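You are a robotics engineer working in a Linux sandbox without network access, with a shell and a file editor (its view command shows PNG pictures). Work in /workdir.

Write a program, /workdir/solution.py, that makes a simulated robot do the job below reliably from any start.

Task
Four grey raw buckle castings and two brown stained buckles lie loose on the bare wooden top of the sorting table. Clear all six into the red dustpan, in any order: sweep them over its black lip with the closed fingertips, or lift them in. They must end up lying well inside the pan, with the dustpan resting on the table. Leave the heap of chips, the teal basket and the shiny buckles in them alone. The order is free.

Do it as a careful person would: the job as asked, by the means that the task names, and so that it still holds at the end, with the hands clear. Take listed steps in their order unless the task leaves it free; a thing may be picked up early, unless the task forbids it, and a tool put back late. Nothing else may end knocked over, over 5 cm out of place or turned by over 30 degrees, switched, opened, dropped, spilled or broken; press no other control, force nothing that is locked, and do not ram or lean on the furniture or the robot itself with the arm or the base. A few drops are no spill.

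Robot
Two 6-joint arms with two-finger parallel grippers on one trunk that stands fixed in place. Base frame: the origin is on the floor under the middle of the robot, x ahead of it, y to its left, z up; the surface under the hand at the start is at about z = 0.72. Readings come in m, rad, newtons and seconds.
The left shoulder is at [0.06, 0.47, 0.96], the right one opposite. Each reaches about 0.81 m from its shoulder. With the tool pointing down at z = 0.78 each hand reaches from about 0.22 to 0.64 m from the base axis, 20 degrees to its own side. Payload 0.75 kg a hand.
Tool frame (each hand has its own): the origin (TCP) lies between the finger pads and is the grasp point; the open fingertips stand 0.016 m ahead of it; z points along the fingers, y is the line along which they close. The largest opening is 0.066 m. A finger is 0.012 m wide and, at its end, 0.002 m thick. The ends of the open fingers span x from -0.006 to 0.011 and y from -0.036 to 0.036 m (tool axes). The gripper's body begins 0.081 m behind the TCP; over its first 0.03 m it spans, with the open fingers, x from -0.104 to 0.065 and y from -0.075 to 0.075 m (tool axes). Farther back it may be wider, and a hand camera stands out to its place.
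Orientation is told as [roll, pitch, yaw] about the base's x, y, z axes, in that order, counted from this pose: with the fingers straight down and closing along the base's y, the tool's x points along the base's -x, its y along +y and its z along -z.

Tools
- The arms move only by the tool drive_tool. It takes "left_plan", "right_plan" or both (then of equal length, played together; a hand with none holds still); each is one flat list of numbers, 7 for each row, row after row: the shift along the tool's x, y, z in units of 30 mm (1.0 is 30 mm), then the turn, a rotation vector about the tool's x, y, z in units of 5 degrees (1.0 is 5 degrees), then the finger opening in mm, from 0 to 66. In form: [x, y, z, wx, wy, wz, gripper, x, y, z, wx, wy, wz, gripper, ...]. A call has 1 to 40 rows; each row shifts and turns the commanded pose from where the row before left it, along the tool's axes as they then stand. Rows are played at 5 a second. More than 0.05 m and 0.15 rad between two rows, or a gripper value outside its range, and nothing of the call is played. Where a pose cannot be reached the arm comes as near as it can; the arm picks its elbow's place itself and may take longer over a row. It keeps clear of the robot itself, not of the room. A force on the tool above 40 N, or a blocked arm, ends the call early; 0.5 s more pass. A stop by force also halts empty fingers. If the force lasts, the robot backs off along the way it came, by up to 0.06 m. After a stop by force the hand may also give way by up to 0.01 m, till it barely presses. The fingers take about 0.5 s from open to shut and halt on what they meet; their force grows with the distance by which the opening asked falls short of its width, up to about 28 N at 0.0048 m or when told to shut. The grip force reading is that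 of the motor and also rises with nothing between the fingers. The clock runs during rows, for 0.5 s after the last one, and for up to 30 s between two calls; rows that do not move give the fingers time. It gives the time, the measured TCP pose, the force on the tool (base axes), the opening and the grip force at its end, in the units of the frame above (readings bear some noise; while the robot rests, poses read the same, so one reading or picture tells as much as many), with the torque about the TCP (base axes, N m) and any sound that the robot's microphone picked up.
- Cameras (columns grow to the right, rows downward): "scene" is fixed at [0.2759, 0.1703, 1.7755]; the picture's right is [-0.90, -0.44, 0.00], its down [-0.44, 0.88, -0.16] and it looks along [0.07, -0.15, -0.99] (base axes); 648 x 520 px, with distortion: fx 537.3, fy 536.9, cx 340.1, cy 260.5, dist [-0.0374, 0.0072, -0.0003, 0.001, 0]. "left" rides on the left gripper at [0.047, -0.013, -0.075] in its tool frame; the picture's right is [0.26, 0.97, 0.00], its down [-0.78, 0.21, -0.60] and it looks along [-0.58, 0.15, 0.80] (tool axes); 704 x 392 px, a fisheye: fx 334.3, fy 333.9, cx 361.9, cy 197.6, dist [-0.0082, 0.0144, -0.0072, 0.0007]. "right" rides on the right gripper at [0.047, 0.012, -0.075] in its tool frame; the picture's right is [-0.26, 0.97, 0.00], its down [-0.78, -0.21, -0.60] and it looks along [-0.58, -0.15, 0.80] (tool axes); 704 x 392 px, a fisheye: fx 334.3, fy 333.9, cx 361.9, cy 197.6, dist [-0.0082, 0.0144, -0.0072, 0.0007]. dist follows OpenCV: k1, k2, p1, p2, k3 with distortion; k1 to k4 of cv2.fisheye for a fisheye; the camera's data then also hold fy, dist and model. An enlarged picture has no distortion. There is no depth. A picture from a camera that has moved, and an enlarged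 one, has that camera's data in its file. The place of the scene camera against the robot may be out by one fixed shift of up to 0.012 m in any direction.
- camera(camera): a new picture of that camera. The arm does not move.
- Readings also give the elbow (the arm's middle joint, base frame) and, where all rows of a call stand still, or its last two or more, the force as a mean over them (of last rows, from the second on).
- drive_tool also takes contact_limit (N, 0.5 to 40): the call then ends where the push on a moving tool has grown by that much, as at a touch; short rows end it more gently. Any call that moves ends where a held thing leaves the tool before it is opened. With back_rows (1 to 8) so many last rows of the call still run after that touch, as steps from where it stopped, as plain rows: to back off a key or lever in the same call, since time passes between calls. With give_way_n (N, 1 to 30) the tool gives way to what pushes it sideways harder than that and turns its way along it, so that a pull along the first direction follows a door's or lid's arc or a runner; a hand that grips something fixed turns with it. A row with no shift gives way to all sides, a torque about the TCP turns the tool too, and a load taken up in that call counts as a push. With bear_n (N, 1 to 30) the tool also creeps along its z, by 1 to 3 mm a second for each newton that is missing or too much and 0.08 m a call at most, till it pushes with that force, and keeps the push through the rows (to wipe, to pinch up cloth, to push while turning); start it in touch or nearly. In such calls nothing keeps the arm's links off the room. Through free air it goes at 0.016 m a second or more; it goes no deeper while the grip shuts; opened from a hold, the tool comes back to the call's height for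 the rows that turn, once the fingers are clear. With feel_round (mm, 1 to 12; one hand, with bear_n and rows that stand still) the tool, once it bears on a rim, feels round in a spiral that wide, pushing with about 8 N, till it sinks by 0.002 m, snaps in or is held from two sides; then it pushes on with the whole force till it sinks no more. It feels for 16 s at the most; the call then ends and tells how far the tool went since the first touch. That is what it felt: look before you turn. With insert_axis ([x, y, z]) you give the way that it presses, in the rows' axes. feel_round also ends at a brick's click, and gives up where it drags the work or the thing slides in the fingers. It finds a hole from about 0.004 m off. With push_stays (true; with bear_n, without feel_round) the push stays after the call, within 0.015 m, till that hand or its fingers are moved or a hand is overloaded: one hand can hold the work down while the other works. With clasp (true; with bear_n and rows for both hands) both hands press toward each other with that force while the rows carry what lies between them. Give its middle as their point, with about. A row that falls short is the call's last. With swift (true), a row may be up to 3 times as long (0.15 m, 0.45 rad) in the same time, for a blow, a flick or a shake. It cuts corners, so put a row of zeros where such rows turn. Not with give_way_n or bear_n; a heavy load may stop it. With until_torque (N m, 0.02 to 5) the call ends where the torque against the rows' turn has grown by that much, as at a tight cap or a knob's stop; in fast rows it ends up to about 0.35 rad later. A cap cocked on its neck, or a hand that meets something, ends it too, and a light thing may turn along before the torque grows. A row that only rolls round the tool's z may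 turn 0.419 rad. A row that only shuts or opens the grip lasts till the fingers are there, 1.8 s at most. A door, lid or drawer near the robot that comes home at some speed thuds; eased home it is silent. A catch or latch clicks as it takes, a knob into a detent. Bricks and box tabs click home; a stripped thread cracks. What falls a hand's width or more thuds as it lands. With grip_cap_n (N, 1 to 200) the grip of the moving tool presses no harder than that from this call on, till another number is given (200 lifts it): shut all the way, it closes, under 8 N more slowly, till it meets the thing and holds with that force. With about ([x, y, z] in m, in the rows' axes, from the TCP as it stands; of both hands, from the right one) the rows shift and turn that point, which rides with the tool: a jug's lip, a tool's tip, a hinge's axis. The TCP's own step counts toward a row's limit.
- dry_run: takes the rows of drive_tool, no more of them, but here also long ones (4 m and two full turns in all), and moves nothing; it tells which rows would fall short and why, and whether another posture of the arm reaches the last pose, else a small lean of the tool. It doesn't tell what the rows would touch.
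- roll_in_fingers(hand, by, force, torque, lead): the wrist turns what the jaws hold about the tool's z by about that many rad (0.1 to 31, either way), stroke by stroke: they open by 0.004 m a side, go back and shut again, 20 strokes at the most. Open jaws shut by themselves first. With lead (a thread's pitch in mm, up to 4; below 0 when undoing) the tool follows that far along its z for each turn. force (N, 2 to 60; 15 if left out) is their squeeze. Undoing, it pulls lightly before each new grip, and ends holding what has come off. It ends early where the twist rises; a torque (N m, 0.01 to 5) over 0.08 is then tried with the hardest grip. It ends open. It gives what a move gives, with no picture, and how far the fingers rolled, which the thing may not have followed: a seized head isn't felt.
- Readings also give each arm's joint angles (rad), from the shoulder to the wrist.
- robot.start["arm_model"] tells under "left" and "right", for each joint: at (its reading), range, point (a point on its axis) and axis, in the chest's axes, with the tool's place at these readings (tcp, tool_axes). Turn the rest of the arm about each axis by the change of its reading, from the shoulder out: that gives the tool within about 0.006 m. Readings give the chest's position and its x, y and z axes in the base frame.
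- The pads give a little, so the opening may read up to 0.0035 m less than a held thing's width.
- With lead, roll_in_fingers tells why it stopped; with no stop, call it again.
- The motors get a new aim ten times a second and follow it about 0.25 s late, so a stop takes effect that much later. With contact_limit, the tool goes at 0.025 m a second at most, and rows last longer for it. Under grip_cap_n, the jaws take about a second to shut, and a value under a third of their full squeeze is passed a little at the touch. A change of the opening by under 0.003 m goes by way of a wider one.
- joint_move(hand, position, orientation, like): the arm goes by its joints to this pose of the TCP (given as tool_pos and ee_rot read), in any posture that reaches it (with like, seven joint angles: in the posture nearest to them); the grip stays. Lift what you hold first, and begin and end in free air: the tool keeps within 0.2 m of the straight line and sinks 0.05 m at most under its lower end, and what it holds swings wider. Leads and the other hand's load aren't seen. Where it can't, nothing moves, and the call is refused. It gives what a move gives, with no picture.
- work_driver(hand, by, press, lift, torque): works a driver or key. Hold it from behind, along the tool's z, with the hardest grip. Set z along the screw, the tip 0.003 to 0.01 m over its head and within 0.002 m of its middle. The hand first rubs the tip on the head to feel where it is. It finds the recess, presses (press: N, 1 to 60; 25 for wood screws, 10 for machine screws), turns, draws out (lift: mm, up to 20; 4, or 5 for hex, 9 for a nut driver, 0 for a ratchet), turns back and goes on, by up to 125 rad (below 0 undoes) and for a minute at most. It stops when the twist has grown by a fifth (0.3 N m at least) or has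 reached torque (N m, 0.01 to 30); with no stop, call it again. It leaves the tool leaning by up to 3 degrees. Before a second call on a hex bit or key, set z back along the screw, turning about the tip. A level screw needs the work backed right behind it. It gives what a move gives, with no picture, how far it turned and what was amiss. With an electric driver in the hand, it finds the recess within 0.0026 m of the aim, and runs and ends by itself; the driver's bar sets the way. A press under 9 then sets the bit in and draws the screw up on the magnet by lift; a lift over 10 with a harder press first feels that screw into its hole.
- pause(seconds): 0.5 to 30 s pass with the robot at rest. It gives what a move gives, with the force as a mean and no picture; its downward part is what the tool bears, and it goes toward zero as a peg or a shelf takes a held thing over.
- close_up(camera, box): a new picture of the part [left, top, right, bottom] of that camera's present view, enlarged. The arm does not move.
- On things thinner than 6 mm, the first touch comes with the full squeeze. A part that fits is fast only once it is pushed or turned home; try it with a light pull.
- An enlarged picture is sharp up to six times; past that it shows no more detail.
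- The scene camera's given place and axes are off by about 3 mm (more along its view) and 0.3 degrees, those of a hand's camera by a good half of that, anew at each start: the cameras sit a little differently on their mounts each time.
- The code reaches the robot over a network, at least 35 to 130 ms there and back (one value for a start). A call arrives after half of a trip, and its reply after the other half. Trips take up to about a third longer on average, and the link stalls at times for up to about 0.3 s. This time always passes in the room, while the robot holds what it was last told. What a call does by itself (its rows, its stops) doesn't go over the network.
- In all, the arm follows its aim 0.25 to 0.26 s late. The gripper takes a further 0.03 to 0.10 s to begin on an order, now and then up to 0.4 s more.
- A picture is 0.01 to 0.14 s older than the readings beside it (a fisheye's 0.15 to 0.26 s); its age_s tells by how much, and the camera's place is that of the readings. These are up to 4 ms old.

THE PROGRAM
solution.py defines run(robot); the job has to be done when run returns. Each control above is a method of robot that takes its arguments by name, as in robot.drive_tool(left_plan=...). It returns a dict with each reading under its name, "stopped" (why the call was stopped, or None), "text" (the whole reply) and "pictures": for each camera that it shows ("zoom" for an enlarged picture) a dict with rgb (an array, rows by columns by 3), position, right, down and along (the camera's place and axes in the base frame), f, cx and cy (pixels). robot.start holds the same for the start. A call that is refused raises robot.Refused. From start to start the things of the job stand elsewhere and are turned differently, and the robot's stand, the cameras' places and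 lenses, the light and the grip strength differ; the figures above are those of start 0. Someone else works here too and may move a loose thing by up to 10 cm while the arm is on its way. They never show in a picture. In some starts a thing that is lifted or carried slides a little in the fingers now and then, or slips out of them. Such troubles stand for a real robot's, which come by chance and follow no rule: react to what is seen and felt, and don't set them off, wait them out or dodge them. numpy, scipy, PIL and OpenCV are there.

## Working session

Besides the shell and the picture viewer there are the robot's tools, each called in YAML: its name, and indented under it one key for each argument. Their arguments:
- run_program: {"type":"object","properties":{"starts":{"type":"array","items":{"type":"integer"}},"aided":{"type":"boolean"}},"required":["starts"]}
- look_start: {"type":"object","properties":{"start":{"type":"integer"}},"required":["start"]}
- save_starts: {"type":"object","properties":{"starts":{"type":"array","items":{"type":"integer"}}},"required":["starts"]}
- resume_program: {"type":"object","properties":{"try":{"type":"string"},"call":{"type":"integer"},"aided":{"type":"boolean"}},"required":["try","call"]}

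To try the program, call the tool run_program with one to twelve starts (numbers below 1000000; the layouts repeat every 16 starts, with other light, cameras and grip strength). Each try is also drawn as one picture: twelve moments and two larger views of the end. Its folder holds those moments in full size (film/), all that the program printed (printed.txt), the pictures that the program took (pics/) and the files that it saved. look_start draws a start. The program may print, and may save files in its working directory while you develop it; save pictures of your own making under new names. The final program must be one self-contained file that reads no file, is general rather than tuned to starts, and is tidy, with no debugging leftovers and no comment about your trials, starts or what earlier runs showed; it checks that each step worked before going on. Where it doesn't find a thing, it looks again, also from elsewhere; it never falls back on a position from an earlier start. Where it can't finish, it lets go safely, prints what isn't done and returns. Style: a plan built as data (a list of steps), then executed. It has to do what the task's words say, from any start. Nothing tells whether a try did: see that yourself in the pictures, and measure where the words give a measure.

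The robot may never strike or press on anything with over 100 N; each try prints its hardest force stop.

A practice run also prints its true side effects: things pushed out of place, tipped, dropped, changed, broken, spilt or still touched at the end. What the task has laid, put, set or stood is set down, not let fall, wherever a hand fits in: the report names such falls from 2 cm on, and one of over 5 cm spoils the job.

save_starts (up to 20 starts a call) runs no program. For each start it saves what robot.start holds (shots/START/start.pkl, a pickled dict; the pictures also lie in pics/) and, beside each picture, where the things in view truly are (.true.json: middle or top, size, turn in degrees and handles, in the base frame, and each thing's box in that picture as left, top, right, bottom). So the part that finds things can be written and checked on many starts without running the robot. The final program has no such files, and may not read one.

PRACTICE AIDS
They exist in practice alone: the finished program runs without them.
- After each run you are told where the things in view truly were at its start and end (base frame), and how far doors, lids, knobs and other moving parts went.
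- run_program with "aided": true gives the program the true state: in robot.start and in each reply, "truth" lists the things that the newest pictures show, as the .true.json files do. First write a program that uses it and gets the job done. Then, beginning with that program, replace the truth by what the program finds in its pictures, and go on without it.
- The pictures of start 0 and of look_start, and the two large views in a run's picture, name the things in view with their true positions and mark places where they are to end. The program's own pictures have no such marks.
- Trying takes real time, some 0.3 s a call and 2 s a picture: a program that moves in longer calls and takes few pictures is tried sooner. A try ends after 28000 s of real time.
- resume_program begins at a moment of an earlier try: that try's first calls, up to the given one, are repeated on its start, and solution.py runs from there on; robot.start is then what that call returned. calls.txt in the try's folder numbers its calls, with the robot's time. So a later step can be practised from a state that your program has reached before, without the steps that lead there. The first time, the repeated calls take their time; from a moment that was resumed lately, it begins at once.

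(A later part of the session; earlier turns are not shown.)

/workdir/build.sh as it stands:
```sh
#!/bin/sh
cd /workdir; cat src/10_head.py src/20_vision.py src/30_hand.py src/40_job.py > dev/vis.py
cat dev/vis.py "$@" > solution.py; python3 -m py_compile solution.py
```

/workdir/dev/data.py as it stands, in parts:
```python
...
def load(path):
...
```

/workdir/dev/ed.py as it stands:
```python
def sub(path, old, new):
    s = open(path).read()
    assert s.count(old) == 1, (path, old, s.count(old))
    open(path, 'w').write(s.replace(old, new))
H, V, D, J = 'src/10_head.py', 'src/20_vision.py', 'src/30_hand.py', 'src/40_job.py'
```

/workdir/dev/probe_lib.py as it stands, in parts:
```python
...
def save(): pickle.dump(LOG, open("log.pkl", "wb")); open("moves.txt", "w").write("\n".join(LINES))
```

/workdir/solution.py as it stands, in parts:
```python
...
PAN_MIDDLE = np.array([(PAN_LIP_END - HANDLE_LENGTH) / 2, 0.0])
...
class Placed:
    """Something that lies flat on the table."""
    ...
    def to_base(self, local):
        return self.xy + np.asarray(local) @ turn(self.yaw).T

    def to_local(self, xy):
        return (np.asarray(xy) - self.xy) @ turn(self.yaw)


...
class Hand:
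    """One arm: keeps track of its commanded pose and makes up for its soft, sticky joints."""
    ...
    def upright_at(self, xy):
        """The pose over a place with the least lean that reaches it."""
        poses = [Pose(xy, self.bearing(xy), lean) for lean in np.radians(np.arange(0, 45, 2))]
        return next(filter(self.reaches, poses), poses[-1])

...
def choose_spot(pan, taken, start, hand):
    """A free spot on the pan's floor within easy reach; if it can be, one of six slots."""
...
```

View /workdir/runs/017_start109/film.png

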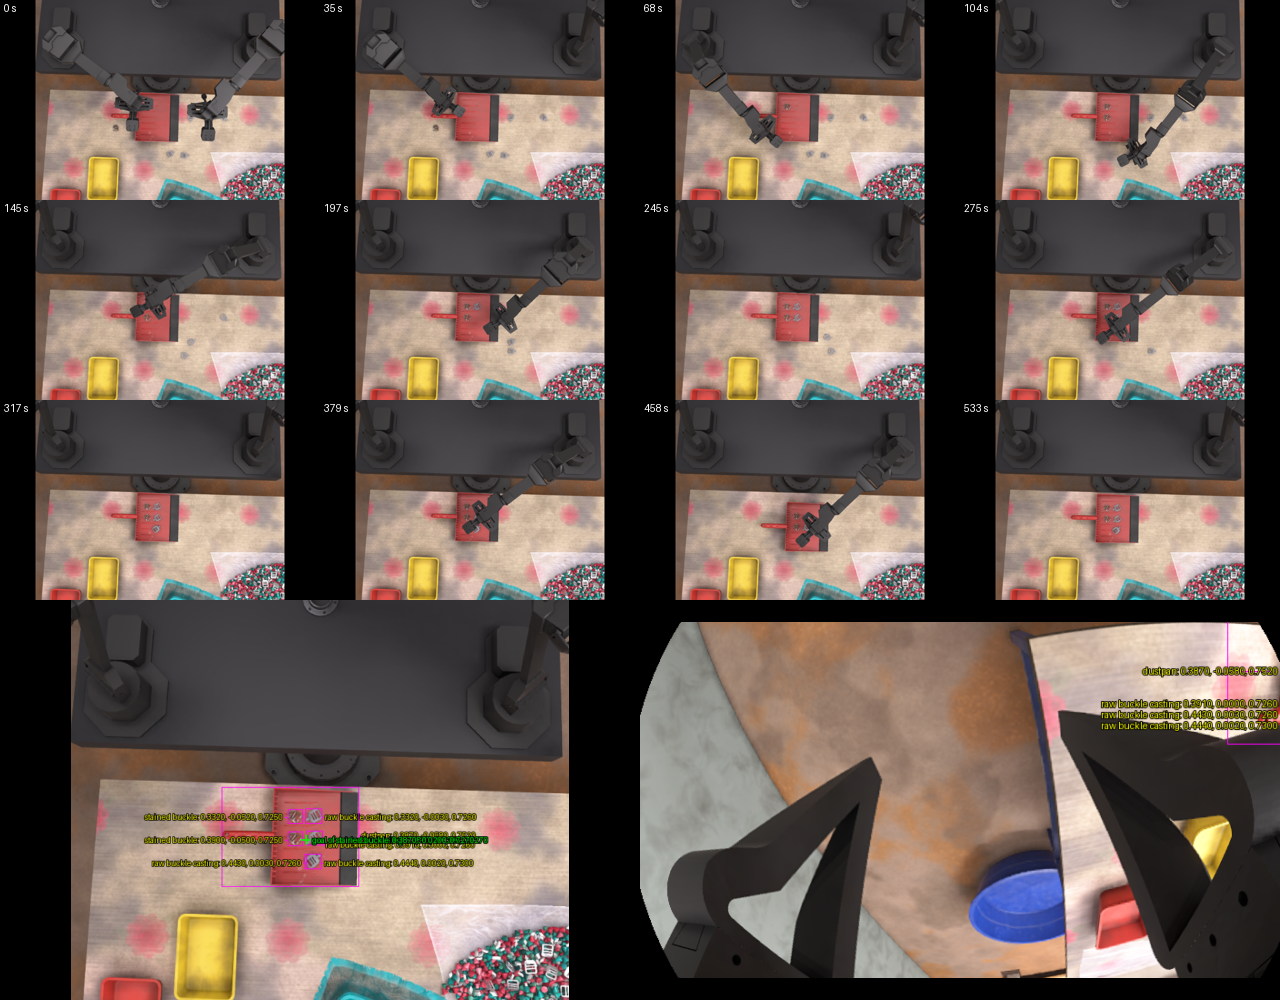

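```bash
cd /workdir && sed -n 355,660p solution.py
```

```text
            & (top.rgb.min(-1) > 0.55 * top.rgb.max(-1)))
    bare = cv2.erode(bare.astype(np.uint8), np.ones((7, 7), np.uint8))
    fine, coarse = (top.blur(np.log(grey + 10) * bare, sigma) / (top.blur(bare, sigma) + 1e-4)
                    for sigma in (0.0006, 0.004))
    return np.clip((fine - coarse) * bare, -0.04, 0.04), bare


def match_grain(first, second, area, reach, cell=0.0006, half=18):
    """Rays of two views to the same patches of grain, and how sharply each pair is fixed."""
    tops = [view.from_above(area, cell, height=0) for view in (first, second)]
    (grain, bare), (other_grain, other_bare) = map(wood_grain, tops)
    usable = cv2.blur((bare & other_bare).astype(np.float32), (2 * half + 1,) * 2) > 0.97
    reach = int(reach / cell)
    wide = half + reach
    here, there, weights = [], [], []
    for row in range(wide, grain.shape[0] - wide, half):
        for column in range(wide, grain.shape[1] - wide, half):
            patch = grain[row - half:row + half + 1, column - half:column + half + 1]
            if not usable[row, column] or patch.std() < 0.001:
                continue
            window = other_grain[row - wide:row + wide + 1, column - wide:column + wide + 1]
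            fits = cv2.matchTemplate(window, patch, cv2.TM_CCOEFF_NORMED)
            j, i = np.unravel_index(fits.argmax(), fits.shape)
            if fits[j, i] < 0.55 or not (0 < i < 2 * reach and 0 < j < 2 * reach):
                continue
            peak = fits[j - 1:j + 2, i - 1:i + 2].astype(float)
            slope = np.array([peak[1, 2] - peak[1, 0], peak[2, 1] - peak[0, 1]]) / 2
            twist = (peak[2, 2] + peak[0, 0] - peak[2, 0] - peak[0, 2]) / 4
            bend = -np.array([[peak[1] @ [1, -2, 1], twist], [twist, peak[:, 1] @ [1, -2, 1]]])
            if np.linalg.eigvalsh(bend)[0] < 1e-3:
                continue
            dx, dy = np.clip(np.linalg.solve(bend, slope), -1, 1) + [i - reach, j - reach]
            here.append(tops[0].place(column, row))
            there.append(tops[0].place(column + dx, row + dy))
            weights.append(4 / cell * np.linalg.cholesky(bend / (1.03 - peak[1, 1])).T)
    return (first.rays_to(np.reshape(here, (-1, 2))), second.rays_to(np.reshape(there, (-1, 2))),
            np.array(weights))


def measure_skew(first, second, area, known_skew):
    """The turn from the hand's read attitude to its true one, or None if the grain doesn't tell.

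    Two pictures from different places agree about the flat table only under the right skew.
    The unknowns: the skew, the height's error, and how turn and place erred anew in between.
    """
    spread = np.array([0.05] * 3 + [0.001] + [0.015] * 3 + [0.0008] * 3)

    def apply(x):
        skew = rotation(x[:3]) @ known_skew
        first.correct(skew, [0, 0, x[3]])
        skew = rotation(x[4:7]) @ skew
        second.correct(skew, x[7:] + [0, 0, x[3]])
        return skew

    def gaps(x):
        apply(x)
        return np.einsum("nij,nj->ni", weights, first.places_of(rays) - second.places_of(other_rays))

    x = np.zeros(len(spread))
    for reach, tolerances in ((0.010, (8, 8, 3, 3, 1.5)), (0.004, (2, 1.5, 1.5))):
        apply(x)
        rays, other_rays, weights = match_grain(first, second, area, reach)
        if len(rays) < 15:
            return None
        for tolerance in tolerances:
            trust = 1 / (1 + (gaps(x) ** 2).sum(1, keepdims=True) / tolerance ** 2)
            fit = least_squares(lambda x: np.r_[(trust * gaps(x)).ravel(), x / spread], x,
                                x_scale=spread, method="lm")
            x = fit.x
    agreeing = np.linalg.norm(gaps(x), axis=1) < 2
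    tilt_doubt = np.sqrt(np.diag(np.linalg.inv(fit.jac.T @ fit.jac))[:2].max())
    return apply(x) if agreeing.mean() > 0.6 and tilt_doubt < np.radians(0.8) else None


# ------------------------------------------------------------------------------------ the hand

@dataclass
class Pose:
    """The fingertips over a place: level with each other, and leaning toward the heading."""
    xy: np.ndarray
    heading: float = 0.0
    lean: float = 0.0

    @property
    def axes(self):
        return rotation([0, 0, self.heading]) @ rotation([0, -self.lean, 0]) @ FINGERS_DOWN

    @property
    def forward(self):
        return turn(self.heading)[:, 0]

    @property
    def sideways(self):
        return turn(self.heading)[:, 1]

    def shifted(self, shift):
        return replace(self, xy=self.xy + shift)

    def backed_off(self, height):
        """The pose from which the fingers, at that height, point at this one's place."""
        return self.shifted(-height * np.tan(self.lean) * self.forward)

    @property
    def viewpoint(self):
        return self.backed_off(VIEWING_HEIGHT).shifted(-0.01 * self.forward)


class Hand:
    """One arm: keeps track of its commanded pose and makes up for its soft, sticky joints."""

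    SINKING_LAG = 0.006     # the tool stays this far over its command on the way down,
    OUTWARD_LAG = 0.004     # and this much farther from the shoulder;
    RISING_LAG = 0.018      # on the way up it stays as much as this under it
    STIFFNESS = 1100        # N per metre that the command lies beyond the tool

    def __init__(self, robot, side):
        self.robot, self.side = robot, side
        self.shoulder = np.add(robot.start["arm_model"][side]["point"][1], robot.start["chest position"])
        self.skew = np.eye(3)
        self.opening_asked = FULL_OPENING
        self.read(robot.start)
        self.aim_where_it_is()

    def read(self, reply):
        self.tcp = np.array(reply[self.side + "_tool_pos"])
        attitude = Rotation.from_euler("xyz", reply[self.side + "_ee_rot"])
        self.read_axes = attitude.as_matrix() @ FINGERS_DOWN
        self.opening = reply[self.side + "_opening"]
        self.upward_force = reply[self.side + "_wrist_force"][2]

    def aim_where_it_is(self):
        self.aim_tcp, self.aim_axes = self.tcp, self.read_axes
        self.aim_heading = self.pose.heading

    @property
    def axes(self):
        return self.skew @ self.read_axes

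    @property
    def tip(self):
        return self.tcp + self.axes @ TIP

    @property
    def height(self):
        return self.tip[2] - TABLE_Z

    @property
    def aim_height(self):
        return self.height + self.aim_tcp[2] - self.tcp[2]

    @property
    def pose(self):
        xy, axes = self.tip[:2], self.axes
        heading = self.unwound(xy, np.arctan2(-axes[0, 1], axes[1, 1]))
        return Pose(xy, heading, np.arcsin(-axes[2, 0]))

    @property
    def holds_something(self):
        return self.opening_asked == 0 and self.opening > 0.0018

    def distance_to(self, xy):
        return np.linalg.norm(xy - self.shoulder[:2], axis=-1)

    def bearing(self, xy):
        dx, dy = xy - self.shoulder[:2]
        return np.arctan2(dy, dx)

    def unwound(self, xy, heading):
        """The heading as the wrist gets to it, within half a turn of pointing away from the shoulder."""
        return self.bearing(xy) + wrap(heading - self.bearing(xy))

    def reaches(self, pose):
        """Whether the arm takes the pose with neither its elbow nor its wrist nearly straight."""
        fingers = pose.axes[:, 2]
        wrist = above(pose.xy, 0.05) - WRIST_TO_TIP * fingers - self.shoulder
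        distance, radius = np.linalg.norm(wrist), np.linalg.norm(wrist[:2])
        if distance > WRIST_REACH:
            return False
        forearm_dip = np.arccos(distance / (2 * ARM_LINK)) - np.arctan2(wrist[2], radius)
        fingers_dip = np.arctan2(-fingers[2], fingers[:2] @ wrist[:2] / radius)
        return fingers_dip - forearm_dip > LEAST_WRIST_BEND

    def upright_at(self, xy):
        """The pose over a place with the least lean that reaches it."""
        poses = [Pose(xy, self.bearing(xy), lean) for lean in np.radians(np.arange(0, 45, 2))]
        return next(filter(self.reaches, poses), poses[-1])

    def drive(self, tcp, axes, heading, speed, rest_rows=0):
        """Move the command along a straight line."""
        spin = heading - self.aim_heading
        tilt = rotation_vector(rotation([0, 0, -spin]) @ axes @ self.aim_axes.T)
        way = tcp - self.aim_tcp
        count = int(np.clip(np.ceil(max(5 * np.linalg.norm(way) / speed,
                                        (abs(spin) + np.linalg.norm(tilt)) / 0.13)), 1, 40 - rest_rows))
        rows, before = [], self.aim_axes
        for part in np.arange(1, count + 1) / count:
            after = rotation([0, 0, part * spin]) @ rotation(part * tilt) @ self.aim_axes
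            rows.append([*(way / count) @ before / 0.03,
                         *rotation_vector(before.T @ after) / np.radians(5)])
            before = after
        rows += [[0] * 6] * rest_rows
        plan = [float(value) for row in rows for value in [*row, 1000 * self.opening_asked]]
        reply = self.robot.drive_tool(**{self.side + "_plan": plan}, grip_cap_n=GRIP_FORCE)
        self.read(reply)
        self.aim_tcp, self.aim_axes, self.aim_heading = tcp, axes, heading
        if reply["stopped"] or "out of reach" in reply["text"]:
            self.aim_where_it_is()
            raise StepFailed(reply["stopped"] or "the arm fell short of the pose")

    def settle(self, xy, height):
        """Take an absolute pose close by, which leaves no doubt about the command or the posture."""
        tcp = above(xy, height) - FINGERS_DOWN @ TIP
        reply = self.robot.joint_move(hand=self.side, position=tcp.tolist(), orientation=[0, 0, 0],
                                      like=self.robot.start[self.side + "_joint angles"])
        self.read(reply)
        self.aim_tcp, self.aim_axes, self.aim_heading = tcp, FINGERS_DOWN, 0.0
        if reply["stopped"]:
            self.aim_where_it_is()
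            raise StepFailed(reply["stopped"])

    def move(self, pose, height, speed=0.22, rest_rows=0):
        self.drive(above(pose.xy, height) - pose.axes @ TIP, self.skew.T @ pose.axes, pose.heading,
                   speed, rest_rows)

    def move_by(self, step, speed=0.1):
        self.drive(self.aim_tcp + step, self.aim_axes, self.aim_heading, speed)

    def move_up(self, step):
        self.move_by([0, 0, step])

    def hover(self, pose, height):
        """Sink to a pose through free air, and learn from the known lag where the command stands."""
        self.rise_to(height)
        self.move(pose, height + 0.035)
        self.move(pose, height, speed=0.1, rest_rows=1)
        outward = turn(self.bearing(pose.xy))[:, 0]
        self.aim_tcp = self.tcp - np.r_[self.OUTWARD_LAG * outward, self.SINKING_LAG]

    def rise_to(self, height):
        """Go straight up till the fingertips are at least so high."""
        if self.height < height:
            self.move_up(max(0.0, height + self.RISING_LAG - self.aim_height))
        if self.height < height - 0.003:
            self.move_up(height - self.height + 0.003)

    def sink_toward(self, pose, height, rest_rows=0):
        """Go down to a height, adding to the command what the tool is still off the pose."""
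        tcp = above(pose.xy, height - self.SINKING_LAG) - pose.axes @ TIP
        tcp[:2] += np.clip(self.aim_tcp - self.tcp, -0.012, 0.012)[:2]
        lag = np.clip(rotation_vector(self.aim_axes @ self.read_axes.T), -0.03, 0.03)
        self.drive(tcp, rotation(lag) @ self.skew.T @ pose.axes, pose.heading, 0.06, rest_rows)
        if self.height > height + 0.005 and self.upward_force > 10:
            raise StepFailed("the hand met something on its way down")

    def feel_down(self, lowest):
        """Go down in small steps till the tool rests on something or is low enough; tell if it rests.

        Friction alone can hold the arm for a step, so a stall counts only with a rise in force
        or when it lasts.
        """
        step, stalls, free_force = 0.003, 0, max(self.upward_force, 4.0)
        for _ in range(int(max(0.0, self.height - lowest) / step) + 12):
            height = self.height
            if height <= lowest:
                return False
            self.move_up(-step)
            if height - self.height > 0.4 * step:
                stalls, free_force = 0, np.clip(self.upward_force, 4.0, free_force + 1.0)
            elif self.upward_force > free_force - 1.0:
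                stalls += 1
                if self.upward_force - free_force > (4.0, 1.5, 1.5, 1.5, -np.inf)[stalls - 1]:
                    return True
        raise StepFailed("the hand does not go down")

    def ease_off(self):
        """Take the push away, so that the fingers can slide on what they rest on."""
        self.move_up(np.clip((self.upward_force - 3.0) / self.STIFFNESS, 0.003, 0.011))

    def touch_down(self):
        if not self.feel_down(lowest=-0.012) or self.height > 0.014:
            raise StepFailed("the fingertips did not come to rest on the surface")

    def set_opening(self, opening):
        self.opening_asked = min(opening, FULL_OPENING)
        self.move_up(0.0)

    def wait_for_fingers(self):
        self.drive(self.aim_tcp, self.aim_axes, self.aim_heading, speed=0.1, rest_rows=6)

    def look(self):
        picture = self.robot.camera(camera=self.side)["pictures"][self.side]
        return HandView(picture, self.tcp, self.skew)


# ------------------------------------------------------------------------- choosing where to go

AMPLE_GAP = 0.010
WELL_INSIDE_END = PAN_FLOOR_END - 0.035


def pan_obstacles(pan):
    """Points on the pan's walls and handle, from their top edges down."""
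    across = np.linspace(-PAN_HALF_WIDTH, PAN_HALF_WIDTH, 41)
    tops = [(0, y, PAN_WALL_HEIGHT) for y in across]
    tops += [(x, side * PAN_HALF_WIDTH, np.interp(x, [0.03, PAN_LIP_END], [PAN_WALL_HEIGHT, 0.006]))
             for x in np.linspace(0, PAN_LIP_END, 37) for side in (-1, 1)]
```

```bash
cd /workdir && sed -n 660,925p solution.py
```

```text
             for x in np.linspace(0, PAN_LIP_END, 37) for side in (-1, 1)]
    tops += [(x, side * HANDLE_HALF_WIDTH, HANDLE_HEIGHT)
             for x in np.linspace(-HANDLE_LENGTH, 0.005, 23) for side in (-1, 0, 1)]
    tops = np.array(tops)
    return np.vstack([above(pan.to_base(tops[:, :2]), part * tops[:, 2]) for part in (1, 0.65, 0.3)])


def piece_obstacles(pieces):
    spots = grid(np.linspace(-1, 1, 5) * PIECE_HALF_WIDTH, np.linspace(-1, 1, 7) * 0.02).reshape(-1, 2)
    return np.reshape([above(piece.to_base(spots), THICKNESS) for piece in pieces], (-1, 3))


def clearance(pose, opening, obstacles):
    """The gap between obstacles and the hand, with its fingertips on the table."""
    x, y, z = ((obstacles - above(pose.xy, 0)) @ pose.axes).T
    back = np.maximum(-z, 0)
    fingers = np.max([z, np.abs(x) - 0.006 - 0.15 * back,
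                      np.abs(y) - opening / 2 - 0.002 - 0.45 * back], 0)
    body = np.max([z + 0.085, x - 0.065, -x - 0.105, np.abs(y) - 0.075], 0)
    return np.minimum(fingers, body).min(initial=0.1)


@dataclass
class Grasp:
    pose: Pose
    span: float         # the most that the piece measures between the fingers
    opening: float
    gap: float          # between the hand and the nearest obstacle
    cost: float


def grasp_headings(pan, piece):
    """Square on the piece's sides; on the lip's ramp, so that both fingers land at its level."""
    if on_pan(pan, piece.xy, margin=0.012) and pan.to_local(piece.xy)[0] > WELL_INSIDE_END:
        return pan.yaw + np.radians([0, 180])
    return piece.yaw + np.radians(grid([0, 90, 180, 270], [0, -12, 12]).sum(-1).ravel())


def choose_grasp(hand, piece, pan, other_pieces, failed_headings):
    """The best way for a hand to pinch a piece, upright and clear of all else, or None."""
    obstacles = np.vstack([pan_obstacles(pan), piece_obstacles(other_pieces)])
    obstacles = obstacles[np.linalg.norm(obstacles[:, :2] - piece.xy, axis=1) < 0.2]
    options = []
    for heading in hand.unwound(piece.xy, grasp_headings(pan, piece)):
        askew = abs(wrap(4 * (heading - piece.yaw))) / 4
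        lengthwise = abs(np.cos(heading - piece.yaw)) > 0.3
        span = 2 * (PIECE_HALF_LENGTH if lengthwise else PIECE_HALF_WIDTH)
        wrist_turn = abs(heading - hand.bearing(piece.xy))
        failures = sum(abs(wrap(heading - failed)) < 0.5 for failed in failed_headings)
        for lean in np.radians(np.arange(0, 41, 4)):
            pose = Pose(piece.xy, heading, lean)
            if wrist_turn > 2.4 or not all(map(hand.reaches, (pose, pose.viewpoint))):
                continue
            for play in (0.020, 0.010):
                opening = min(span + play, FULL_OPENING)
                gap = min(clearance(pose, opening, obstacles), AMPLE_GAP)
                cost = (lean + 0.3 * lengthwise + askew + 0.1 * wrist_turn + 0.25 * failures
                        + 10 * (0.020 - play) + 100 * (AMPLE_GAP - gap))
                options.append(Grasp(pose, span, opening, gap, cost))
    return min(options, key=lambda grasp: grasp.cost, default=None)


def on_pan(pan, xy, margin=0.0):
    x, y = pan.to_local(xy)
    return -margin < x < PAN_LIP_END + margin and abs(y) < PAN_HALF_WIDTH + margin


def well_inside(pan, piece):
    x, y = pan.to_local(piece.xy)
    return 0 < x < WELL_INSIDE_END and abs(y) < PAN_HALF_WIDTH


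def choose_spot(pan, taken, start, hand):
    """A free spot on the pan's floor within easy reach; if it can be, one of six slots."""
    slots = grid([0.05, 0.106], [-0.056, 0, 0.056]).reshape(-1, 2)
    local = grid(np.arange(0.042, 0.119, 0.004), np.arange(-0.084, 0.085, 0.004)).reshape(-1, 2)
    spots = pan.to_base(local)
    reach = hand.distance_to(spots)
    cost = (reach + 10 * np.maximum(0, reach - 0.68) + np.linalg.norm(spots - start, axis=1)
            + 4 * np.linalg.norm(local[:, None] - slots, axis=-1).min(1))
    for spot in taken:
        cost += 20 * np.maximum(0, 0.05 - np.linalg.norm(local - spot, axis=1))
    return spots[cost.argmin()]


def choose_pressing_spot(pan, pieces):
    """A spot for the closed fingertips on the strip of floor behind the lip."""
    spots = pan.to_base([[PAN_FLOOR_END - 0.02, y] for y in (0, -0.028, 0.028, -0.056, 0.056)])
    return max(spots, key=lambda xy: min([0.035] + [np.linalg.norm(xy - piece.xy) for piece in pieces]))


def choose_route(pan, start, goal):
    """Legs (place, height) from the start to a goal in the pan that stay low as long as they can."""
    obstacles = pan_obstacles(pan)

    def leg(a, b):
        way = np.linspace(a, b, 40)
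        near = np.linalg.norm(obstacles[:, None, :2] - way, axis=-1).min(1) < 0.035
        return b, max(LOW_HEIGHT, obstacles[near, 2].max(initial=0) - TABLE_Z + 0.012)

    def cost(legs):
        lengths = np.linalg.norm(np.diff([start] + [xy for xy, _ in legs], axis=0), axis=1)
        return sum((length + 0.05) * height for length, (_, height) in zip(lengths, legs))

    gates = pan.to_base([[PAN_LIP_END + 0.025, pan.to_local(goal)[1]], [-0.05, -0.065], [-0.05, 0.065]])
    routes = [[leg(start, gate), leg(gate, goal)] for gate in gates]
    if np.linalg.norm(start - goal) < 0.16:
        routes.append([leg(start, goal)])
    return min(routes, key=cost)


# ------------------------------------------------------------------------------------- the job

PARKING = {"left": np.array([0.25, 0.64]), "right": np.array([0.25, -0.64])}
PAN_LOOKOUTS = [(-0.015, -0.09), (-0.015, 0.09), (-0.08, 0.09), (-0.08, -0.09)]     # pan frame
TABLE_LOOKOUTS = [(0.31, -0.33), (0.45, -0.33), (0.54, -0.20), (0.50, -0.06), (0.31, -0.10),
                  (0.31, 0.13), (0.44, 0.13), (0.55, 0.20), (0.57, 0.37), (0.44, 0.37), (0.31, 0.37)]
FIRM_LEAN = np.radians(9)       # with more lean only the fingers' corners hold a piece
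WORTH_DRAWING = 0.45            # by so much a grasp's cost must fall for the pan to be drawn aside
PAN_LEEWAY = grid([0, 0.03, 0.06], [-0.03, 0, 0.03, 0.06]).reshape(-1, 2)       # bare table about it
MAX_DRAWS = 4                   # aside; two more are kept for drawing it back
MAX_FAILURES = 6                # with one piece at one place
MAX_PLANS = 24


@dataclass
class Errand:
    """One piece and the hand that deals with it, with what the steps learn on the way."""
    hand: Hand
    piece: Placed
    grasp: Grasp
    width: float = 0.0          # of the piece, as pinched
    ground: float = 0.0         # the height that the fingertips read on the table
    low_at: np.ndarray = None   # where the hand was last low with the piece

    @property
    def has_turned(self):
        return abs(self.hand.opening - self.width) > 0.003


@dataclass
class Step:
    action: str
    arguments: tuple


def with_parking(tasks):
    """Join (hand, steps) tasks into one plan, in which a hand leaves before the other comes."""
    plan = []
    for (hand, steps), (next_hand, _) in zip(tasks, tasks[1:] + [(None, [])]):
        plan += steps
        if next_hand is not hand:
            plan.append(Step("park", (hand,)))
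    return plan


@dataclass
class Job:
    robot: object
    hands: list
    pan: Placed = None
    loose: list = field(default_factory=list)       # pieces still to clear
    taken: list = field(default_factory=list)       # spots in the pan's frame where pieces lie
    failed: list = field(default_factory=list)      # errands that went wrong
    first_place: np.ndarray = None                  # of the pan, which has bare table about it there
    drawn_from: np.ndarray = None                   # its place before a draw that is yet to be measured
    draws: list = field(default_factory=list)       # how far the hands have drawn it, each time
    scene_error: np.ndarray = field(default_factory=lambda: np.zeros(2))

    # ---- looking

    @property
    def all_found(self):
        return self.pan is not None and len(self.loose) + len(self.taken) >= PIECE_COUNT

    @property
    def pan_place(self):
        """The pan's middle in the scene camera's own terms, which no correction changes."""
        return self.pan.to_base(PAN_MIDDLE) - self.scene_error

    @property
    def pieces(self):
        return self.loose + [Placed(self.pan.to_base(spot), 0.0) for spot in self.taken]

    def scene_view(self, box=None):
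        if box is None:
            view = View(self.robot.camera(camera="scene")["pictures"]["scene"])
        else:
            view = View(self.robot.close_up(camera="scene", box=box)["pictures"]["zoom"])
        view.position[:2] += self.scene_error
        return view

    def correct_scene(self, shift):
        """A hand has found a piece so far from where the scene camera shows it: shift all alike."""
        if np.linalg.norm(self.scene_error + shift) < 0.022:
            self.scene_error = self.scene_error + shift
            for thing in [self.pan, *self.loose]:
                thing.xy = thing.xy + shift

    def sharp_top_view(self, whole):
        """The work area from above, pieced together from enlarged tiles of the scene picture."""
        top = whole.from_above(WORK_AREA, 0.0008)
        size = np.array(whole.picture["rgb"].shape[1::-1])
        spots = whole.pixels(above(grid(*np.linspace(*WORK_AREA, 30).T).reshape(-1, 2), 0))
        low, high = np.clip(spots.min(0), 0, size), np.clip(spots.max(0), 0, size)
        tile = (high - low) / 3
        for corner in low + tile * grid(range(3), range(3)).reshape(-1, 2):
            if ((spots > corner) & (spots < corner + tile)).all(1).sum() > 8:
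                box = np.r_[np.maximum(corner - 4, 0), np.minimum(corner + tile + 4, size)]
                part = self.scene_view([int(edge) for edge in box]).from_above(WORK_AREA, top.cell)
                top.rgb[part.seen] = part.rgb[part.seen]
        return top

    def survey(self):
        """Find the pan and the pieces; what the scene camera misses, the hands go and look for."""
        whole = self.scene_view()
        self.pan, self.loose, self.taken = find_pan(whole), [], []
        if self.pan is None:
            self.execute(self.plan_search())
        if self.pan is None:
            return
        if self.first_place is None:
            self.first_place = self.pan_place
        if self.drawn_from is not None:
            self.draws.append(self.pan_place - self.drawn_from)
            self.drawn_from = None
        pieces = find_pieces(self.sharp_top_view(whole))[:PIECE_COUNT]
        self.loose = [piece for piece in pieces if not well_inside(self.pan, piece)]
        self.taken = [self.pan.to_local(piece.xy) for piece in pieces if well_inside(self.pan, piece)]
        if not self.loose and not self.all_found:
            self.execute(self.plan_search())

    def look_out(self, hand, pose):
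        """Search a part of the table with a hand's camera, for the pan or for missing pieces."""
        if self.all_found:
            return
        hand.move(pose, TRAVEL_HEIGHT + 0.01, rest_rows=2)
        view = hand.look()
        self.pan = self.pan or find_pan(view)
        if self.pan is None:
            return
        top = view.from_above(around(pose.xy + 0.05 * pose.forward, 0.16), 0.0007)
        for piece in find_pieces(top, least_score=0.55):
            is_new = all(np.linalg.norm(piece.xy - other.xy) > 0.035 for other in self.pieces)
            if is_new and not well_inside(self.pan, piece):
                self.loose.append(piece)

    def watch_pan(self):
        self.pan = find_pan(self.scene_view(), self.pan)

    def check_pan(self):
        before = self.pan_place
        self.watch_pan()
        if np.linalg.norm(self.pan_place - before) > 0.02:
            raise StepFailed("the pan has been moved")

    def find_again(self, piece, view, within):
        """The piece as a hand's picture shows it."""
        pieces = find_pieces(view.from_above(around(piece.xy, within + 0.03), 0.0005))
        distances = [np.linalg.norm(other.xy - piece.xy) for other in pieces]
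        if min(distances, default=np.inf) > within:
            raise StepFailed("the piece is no longer where it was seen")
        return pieces[np.argmin(distances)]

    def follow_piece(self, errand, seen):
        pose, spin = errand.grasp.pose, wrap(2 * (seen.yaw - errand.piece.yaw)) / 2
```

```bash
cd /workdir && ls runs/017_start109 runs/017_start109/pics | head -150; cut -c1-160 runs/017_start109/calls.txt | head -20
```

```text
runs/017_start109:
calls.txt
film
film.png
pics
printed.txt
solution.py

runs/017_start109/pics:
000_left.json
000_left.png
000_right.json
000_right.png
000_scene.json
000_scene.png
006_scene.json
006_scene.png
007_zoom.json
007_zoom.png
008_zoom.json
008_zoom.png
009_zoom.json
009_zoom.png
010_zoom.json
010_zoom.png
011_zoom.json
011_zoom.png
012_zoom.json
012_zoom.png
013_zoom.json
013_zoom.png
014_zoom.json
014_zoom.png
015_zoom.json
015_zoom.png
019_right.json
019_right.png
021_right.json
021_right.png
022_scene.json
022_scene.png
025_right.json
025_right.png
033_right.json
033_right.png
034_scene.json
034_scene.png
039_scene.json
039_scene.png
042_scene.json
042_scene.png
053_right.json
053_right.png
055_right.json
055_right.png
056_scene.json
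056_scene.png
059_right.json
059_right.png
067_right.json
067_right.png
068_scene.json
068_scene.png
073_scene.json
073_scene.png
076_scene.json
076_scene.png
091_left.json
091_left.png
093_left.json
093_left.png
094_scene.json
094_scene.png
097_left.json
097_left.png
106_left.json
106_left.png
107_scene.json
107_scene.png
117_left.json
117_left.png
119_left.json
119_left.png
120_scene.json
120_scene.png
123_left.json
123_left.png
132_left.json
132_left.png
133_scene.json
133_scene.png
137_scene.json
137_scene.png
139_scene.json
139_scene.png
149_left.json
149_left.png
151_left.json
151_left.png
152_scene.json
152_scene.png
155_left.json
155_left.png
164_left.json
164_left.png
165_scene.json
165_scene.png
175_left.json
175_left.png
177_left.json
177_left.png
178_scene.json
178_scene.png
181_left.json
181_left.png
190_left.json
190_left.png
191_scene.json
191_scene.png
195_scene.json
195_scene.png
197_scene.json
197_scene.png
206_scene.json
206_scene.png
207_zoom.json
207_zoom.png
208_zoom.json
208_zoom.png
209_zoom.json
209_zoom.png
210_zoom.json
210_zoom.png
211_zoom.json
211_zoom.png
212_zoom.json
212_zoom.png
213_zoom.json
213_zoom.png
214_zoom.json
214_zoom.png
215_zoom.json
215_zoom.png
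218_left.json
218_left.png
220_left.json
220_left.png
221_scene.json
221_scene.png
224_left.json
1 2.8 s drive_tool
2 3.7 s joint_move
3 7.0 s drive_tool
4 7.9 s joint_move
5 8.0 s camera
6 8.6 s close_up
7 8.8 s close_up
8 9.0 s close_up
9 9.2 s close_up
10 9.4 s close_up
11 9.6 s close_up
12 9.9 s close_up
13 10.1 s close_up
14 10.3 s close_up
15 15.9 s drive_tool
16 17.2 s drive_tool
17 17.3 s camera
18 18.8 s drive_tool
19 18.9 s camera
20 19.6 s camera
```

```bash
cd /workdir && sed -n 195,330p runs/017_start109/calls.txt | awk '{printf "%s | ", $0} NR%6==0{print ""}'; echo; ls runs/017_start109/pics/*.png | sed 's/.*\///' | sed -n 60,140p | tr '\n' ' '; cat runs/017_start109/printed.txt
```

```text
195 218.3 s drive_tool | 196 219.6 s drive_tool | 197 219.7 s camera | 198 221.2 s drive_tool | 199 221.3 s camera | 200 222.0 s camera | 
201 223.7 s drive_tool | 202 224.9 s drive_tool | 203 225.0 s camera | 204 226.0 s drive_tool | 205 226.8 s drive_tool | 206 227.7 s drive_tool | 
207 228.5 s drive_tool | 208 229.4 s drive_tool | 209 230.2 s drive_tool | 210 231.0 s drive_tool | 211 231.2 s camera | 212 231.4 s camera | 
213 234.3 s drive_tool | 214 235.4 s drive_tool | 215 237.4 s drive_tool | 216 239.5 s drive_tool | 217 241.4 s drive_tool | 218 244.6 s drive_tool | 
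219 245.5 s joint_move | 220 245.6 s camera | 221 246.2 s close_up | 222 246.4 s close_up | 223 246.7 s close_up | 224 246.9 s close_up | 
225 247.1 s close_up | 226 247.3 s close_up | 227 247.5 s close_up | 228 247.7 s close_up | 229 247.9 s close_up | 230 253.9 s drive_tool | 
231 255.1 s drive_tool | 232 255.2 s camera | 233 256.7 s drive_tool | 234 256.8 s camera | 235 257.4 s camera | 236 259.0 s drive_tool | 
237 260.2 s drive_tool | 238 260.4 s camera | 239 261.3 s drive_tool | 240 262.2 s drive_tool | 241 263.0 s drive_tool | 242 263.8 s drive_tool | 
243 264.7 s drive_tool | 244 265.5 s drive_tool | 245 266.4 s drive_tool | 246 266.5 s camera | 247 266.8 s camera | 248 269.3 s drive_tool | 
249 270.3 s drive_tool | 250 272.5 s drive_tool | 251 272.6 s camera | 252 274.8 s drive_tool | 253 274.9 s camera | 254 276.3 s drive_tool | 
255 277.2 s drive_tool | 256 278.0 s drive_tool | 257 279.5 s drive_tool | 258 281.6 s drive_tool | 259 282.4 s drive_tool | 260 284.5 s drive_tool | 
261 285.7 s drive_tool | 262 285.9 s camera | 263 287.3 s drive_tool | 264 287.4 s camera | 265 288.1 s camera | 266 289.6 s drive_tool | 
267 291.5 s drive_tool | 268 291.6 s camera | 269 292.6 s drive_tool | 270 293.5 s drive_tool | 271 294.3 s drive_tool | 272 295.1 s drive_tool | 
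273 296.0 s drive_tool | 274 296.8 s drive_tool | 275 297.7 s drive_tool | 276 298.5 s drive_tool | 277 298.6 s camera | 278 298.9 s camera | 
279 302.1 s drive_tool | 280 303.2 s drive_tool | 281 304.0 s drive_tool | 282 305.9 s drive_tool | 283 306.0 s camera | 284 308.6 s drive_tool | 
285 310.6 s drive_tool | 286 312.4 s drive_tool | 287 316.3 s drive_tool | 288 317.2 s joint_move | 289 317.3 s camera | 290 317.8 s close_up | 
291 318.0 s close_up | 292 318.2 s close_up | 293 318.4 s close_up | 294 318.6 s close_up | 295 318.8 s close_up | 296 319.0 s close_up | 
297 319.2 s close_up | 298 319.5 s close_up | 299 325.8 s drive_tool | 300 325.9 s camera | 301 328.5 s drive_tool | 302 328.6 s camera | 
303 330.6 s drive_tool | 304 330.8 s camera | 305 333.3 s drive_tool | 306 333.4 s camera | 307 337.6 s drive_tool | 308 337.8 s camera | 
309 340.1 s drive_tool | 310 340.2 s camera | 311 342.6 s drive_tool | 312 342.7 s camera | 313 345.6 s drive_tool | 314 345.7 s camera | 
315 348.7 s drive_tool | 316 348.8 s camera | 317 350.2 s drive_tool | 318 351.0 s drive_tool | 319 354.2 s drive_tool | 320 355.1 s joint_move | 
321 358.7 s drive_tool | 322 358.9 s camera | 323 361.0 s drive_tool | 324 361.1 s camera | 325 363.3 s drive_tool | 326 363.4 s camera | 
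327 365.8 s drive_tool | 328 365.9 s camera | 329 368.1 s drive_tool | 330 368.2 s camera | 
208_zoom.png 209_zoom.png 210_zoom.png 211_zoom.png 212_zoom.png 213_zoom.png 214_zoom.png 215_zoom.png 218_left.png 220_left.png 221_scene.png 224_left.png 232_left.png 233_scene.png 242_scene.png 243_zoom.png 244_zoom.png 245_zoom.png 246_zoom.png 247_zoom.png 248_zoom.png 249_zoom.png 250_zoom.png 251_zoom.png 254_left.png 256_left.png 257_scene.png 260_left.png 268_left.png 269_scene.png 273_scene.png 275_scene.png 284_left.png 286_left.png 287_scene.png 290_left.png 299_left.png 300_scene.png 305_scene.png 311_scene.png 312_zoom.png 313_zoom.png 314_zoom.png 315_zoom.png 316_zoom.png 317_zoom.png 318_zoom.png 319_zoom.png 320_zoom.png 322_right.png 324_right.png 326_right.png 328_right.png 331_right.png 333_right.png 335_right.png 337_right.png 339_right.png 346_left.png 348_left.png 350_left.png 352_left.png 354_left.png 356_left.png 362_scene.png 375_scene.png 376_zoom.png 377_zoom.png 378_zoom.png 379_zoom.png 380_zoom.png 381_zoom.png 382_zoom.png 383_zoom.png 384_zoom.png 386_right.png 388_right.png 390_right.png 392_right.png 394_right.png 397_right.png carry: stopped in row 7 (left hand): the held thing left the tool; the commanded pose is now the measured one
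carry: stopped in row 8 (left hand): the held thing left the tool; the commanded pose is now the measured one
Not done: 5 of 6 pieces are seen well inside the pan, 0 outside it.
```

```bash
cd /workdir && cat dev/drop.py; ls runs | tr '\n' ' '; for d in runs/015_*; do echo == $d; grep -v '^ *$' $d/printed.txt | grep -i -E 'drop|slip|left the tool|Done|done' | cut -c1-200 | head -12; done
python3 - <<'E'
from PIL import Image
import glob
fs=['runs/017_start109/pics/%s.png'%n for n in ('242_scene','275_scene','305_scene','311_scene')]
ims=[Image.open(f).convert('RGB').crop((150,200,450,430)).resize((600,460),Image.LANCZOS) for f in fs]
W=Image.new('RGB',(1200,920))
for i,im in enumerate(ims): W.paste(im,((i%2)*600,(i//2)*460))
W.save('dev/look109.png')
E
```

```text
# ---- dev harness: let the first carries drop their piece on the way
MAX_PLANS = 16
_carry = Job.carry
_drops = {'n': 0}
def _dropping_carry(self, errand):
    hand = errand.hand
    rng = np.random.default_rng(int(abs(self.robot.start['left_tool_pos'][0]) * 1e4) + _drops['n'])
    behind = self.pan.to_local(errand.piece.xy)[0] < 0
    key = 'b' if behind else 'f'
    if _drops.get(key, 0) >= (1 if behind else 3): return _carry(self, errand)
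    _drops[key] = _drops.get(key, 0) + 1; _drops['n'] += 1
    side = np.sign(self.pan.to_local(errand.piece.xy)[1])
    local = [rng.uniform(-0.04, 0.005), side * rng.uniform(0.025, 0.075)] if behind else [rng.uniform(0.15, 0.225), rng.uniform(-0.06, 0.06)]
    print('drop at', np.round(local, 3))
    h = 0.07 if behind else 0.016
    hand.rise_to(h)
    hand.move(hand.upright_at(self.pan.to_base(local)), h + 0.01, speed=0.12)
    hand.set_opening(0.05)
    raise StepFailed('dropped on purpose')
Job.carry = _dropping_carry
002_start0 003_start0 003_start1 003_start3 003_start6 004_start0 004_start1 004_start3 005_start0 005_start1 005_start2 005_start4 005_start5 005_start7 006_start10 006_start11 006_start12 006_start13 006_start8 006_start9 007_start14 007_start15 007_start16 007_start17 007_start18 007_start19 008_start35 008_start38 008_start40 008_start41 008_start42 008_start43 008_start44 008_start45 009_start15 009_start40 010_start40 011_start15 012_start46 012_start48 012_start50 012_start53 012_start55 013_start50 014_start50 015_start50 015_start54 015_start55 015_start59 016_start0 016_start10 016_start12 016_start13 016_start3 016_start6 017_start100 017_start101 017_start102 017_start103 017_start104 017_start105 017_start106 017_start107 017_start108 017_start109 017_start110 017_start111 == runs/015_start50
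drop at [-0.033  0.051]
carry: dropped on purpose
drop at [0.176 0.021]
carry: dropped on purpose
drop at [ 0.208 -0.053]
carry: dropped on purpose
drop at [0.178 0.029]
carry: dropped on purpose
Done: all six pieces lie well inside the dustpan.
== runs/015_start54
drop at [-0.012 -0.065]
carry: dropped on purpose
drop at [ 0.219 -0.059]
carry: dropped on purpose
drop at [0.224 0.049]
carry: dropped on purpose
drop at [0.166 0.015]
carry: dropped on purpose
Done: all six pieces lie well inside the dustpan.
== runs/015_start55
drop at [-0.02   0.033]
carry: dropped on purpose
drop at [ 0.2   -0.022]
carry: dropped on purpose
drop at [0.2   0.011]
carry: dropped on purpose
drop at [0.157 0.01 ]
carry: dropped on purpose
Done: all six pieces lie well inside the dustpan.
== runs/015_start59
drop at [-0.015  0.044]
carry: dropped on purpose
drop at [0.165 0.022]
carry: dropped on purpose
drop at [ 0.164 -0.042]
carry: dropped on purpose
drop at [0.16  0.049]
carry: dropped on purpose
carry: stopped in row 10 (left hand): the held thing left the tool; the commanded pose is now the measured one
Done: all six pieces lie well inside the dustpan.
```

View /workdir/dev/look109.png

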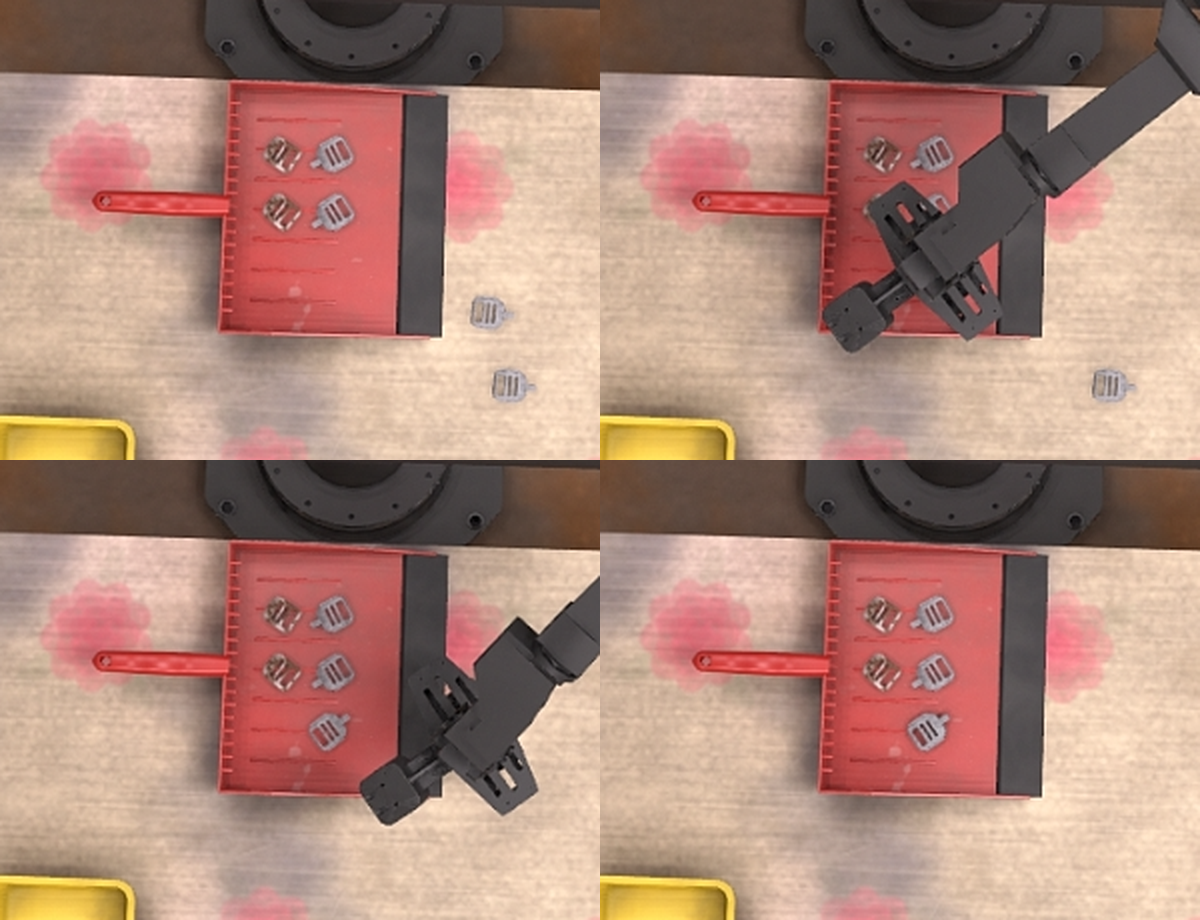

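```bash
cd /workdir && rm -rf dev/src_017 && cp -r src dev/src_017 && cp solution.py dev/solution_017.py && python3 - <<'E'
import sys
sys.path.insert(0,'dev')
from ed import sub
import subprocess
f=subprocess.check_output("grep -l 'def choose_spot' src/*",shell=True,text=True).strip()
sub(f,'''    """A free spot on the pan's floor within easy reach; if it can be, one of six slots."""
''','''    """A free spot on the pan's floor within easy reach; if it can be, one of six slots.

    The back row is filled first, so that a piece coming over the lip passes over no other.
    """
''')
sub(f,'''            + 4 * np.linalg.norm(local[:, None] - slots, axis=-1).min(1))
''','''            + 4 * np.linalg.norm(local[:, None] - slots, axis=-1).min(1)
            + 0.3 * (local[:, 0] > slots[:, 0].mean()))
''')
E
./build.sh && python3 - <<'E'
import sys, pickle, glob, numpy as np
sys.path.insert(0,'/workdir')
import solution as S
class R: pass
r=R(); r.start=pickle.load(open(sorted(glob.glob('/workdir/shots/*/start.pkl'))[0],'rb'))
L,Rt=S.Hand(r,'left'),S.Hand(r,'right')
for py in (-0.008,-0.058,-0.108,-0.16,0.05):
  for px in (0.38,0.44):
    pan=S.Placed(np.array([px,py-S.PAN_MIDDLE[0]]),np.pi/2)
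    for order in ('ssLLLL','LLLLss','sLLLLs'):
        taken=[];out=[];k=0
        cs=[[0.4,0.2],[0.5,0.25],[0.35,0.33],[0.58,0.15]]; ss=[pan.to_base([-0.108,0.06]),pan.to_base([-0.108,-0.06])]
        for c in order:
            h,st=(Rt,ss.pop(0)) if c=='s' else (L,np.array(cs.pop(0)))
            g=S.choose_spot(pan,taken,st,h); l=pan.to_local(g); taken.append(l)
            out.append('%s(%3d,%3d|%2d)'%(c,round(l[0]*1000),round(l[1]*1000),round(np.degrees(h.upright_at(g).lean))))
        print(px,py,' '.join(out))
E
```

```text
0.38 -0.008 s( 50, 56| 0) s( 50,  0| 0) L( 50,-56| 8) L(106,  0| 0) L(106, 56| 0) L(106,-56| 0)
0.38 -0.008 L( 50, 56| 0) L( 50,  0| 0) L( 50,-56| 8) L(106,-56| 0) s(106, 56| 4) s(106,  0|12)
0.38 -0.008 s( 50, 56| 0) L( 50,  0| 0) L( 50,-56| 8) L(106, 56| 0) L(106,-56| 0) s(106,  0|12)
0.44 -0.008 s( 50, 56| 0) s( 50,  0| 8) L( 50,-56|20) L(106, 56| 0) L(106,  0| 0) L(106,-56| 8)
0.44 -0.008 L( 50, 56| 0) L( 50,  0|10) L( 50,-56|20) L(106,-56| 8) s(106, 56|12) s(106,  0|20)
0.44 -0.008 s( 50, 56| 0) L( 50,  0|10) L( 50,-56|20) L(106, 56| 0) L(106,-56| 8) s(106,  0|20)
0.38 -0.058 s( 50, 56| 0) s( 50,  0| 0) L( 50,-56|20) L(106, 56| 0) L(106,  0| 0) L(106,-56| 8)
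0.38 -0.058 L( 50, 56| 4) L( 50,  0|12) L( 50,-56|20) L(106,-56| 8) s(106, 56| 0) s(106,  0| 0)
0.38 -0.058 s( 50, 56| 0) L( 50,  0|12) L( 50,-56|20) L(106, 56| 0) L(106,-56| 8) s(106,  0| 0)
0.44 -0.058 s( 50, 56| 0) s( 50,  0| 0) L( 50,-56|30) L(106, 56| 0) L(106,  0| 8) L(106,-56|18)
0.44 -0.058 L( 50, 56|12) L( 50,  0|20) L( 50,-56|30) L(106,  0| 8) s(106, 56| 2) s(106,-56|20)
0.44 -0.058 s( 50, 56| 0) L( 50,  0|20) L( 50,-56|30) L(106, 56| 0) L(106,  0| 8) s(106,-56|20)
0.38 -0.108 s( 50, 56| 0) s( 50,  0| 0) L( 54,-52|30) L(106, 56| 2) L(106,  0|10) L(106,-56|18)
0.38 -0.108 L( 50, 56|16) L( 50,  0|22) L( 54,-52|30) L(106,-56|18) s(106, 56| 0) s(106,  0| 0)
0.38 -0.108 s( 50, 56| 0) L( 50,  0|22) L( 54,-52|30) L(106, 56| 2) L(106,-56|18) s(106,  0| 0)
0.44 -0.108 s( 50, 56| 0) s( 50,  0| 0) L(106, 56|10) L( 78,-44|34) L(106,  0|18) L(118,-76|30)
0.44 -0.108 L( 50, 56|24) L( 58,  0|30) L(106, 56|10) L( 78,-48|34) s( 42,-84| 4) s(110,  0| 0)
0.44 -0.108 s( 50, 56| 0) L( 58,  0|30) L(106, 56|10) L(110,  0|18) L( 78,-48|34) s( 42,-84| 4)
0.38 -0.16 s( 50, 56| 0) s( 50,  0| 0) L(106, 56|14) L(106,  0|22) L(110,-56|30) L( 62,-48|42)
0.38 -0.16 L( 50, 56|30) L( 70,  8|30) L(106, 56|14) L(110,-56|30) s( 50,-56| 0) s( 42, -4| 0)
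0.38 -0.16 s( 50, 56| 0) L( 70,  8|30) L(106, 56|14) L(118, -8|20) L(110,-60|30) s( 50,-56| 0)
0.44 -0.16 s( 50, 56| 0) s( 50,  0| 0) L(106, 56|22) L(110,  0|30) L( 66, 84|28) L(118,-52|38)
0.44 -0.16 L( 74, 60|30) L(110,  0|30) L(118, 84|16) L( 62, 12|42) s( 50,-56| 0) s( 42, 84| 0)
0.44 -0.16 s( 50, 56| 0) L(106, 56|22) L(110,  0|30) L( 62,  8|42) L(118,-52|38) s( 50,-56| 0)
0.38 0.05 s( 50, 56| 4) s( 50,  0|12) L( 50,-56| 0) L(106,  0| 0) L(106, 56| 0) L(106,-56| 0)
0.38 0.05 L( 50, 56| 0) L( 50,  0| 0) L( 50,-56| 0) L(106,-56| 0) s(106, 56|18) s(106,  0|26)
0.38 0.05 s( 50, 56| 4) L( 50,  0| 0) L( 50,-56| 0) L(106, 56| 0) L(106,-56| 0) s(106,  0|26)
0.44 0.05 s( 50, 56|12) s( 50,  0|22) L( 50,-56| 8) L(106, 56| 0) L(106,  0| 0) L(106,-56| 0)
0.44 0.05 L( 50, 56| 0) L( 50,  0| 0) L( 50,-56| 8) L(106,-56| 0) s(106, 56|26) s(102,  4|34)
0.44 0.05 s( 50, 56|12) L( 50,  0| 0) L( 50,-56| 8) L(106, 56| 0) L(106,-56| 0) s(102,  4|34)
```

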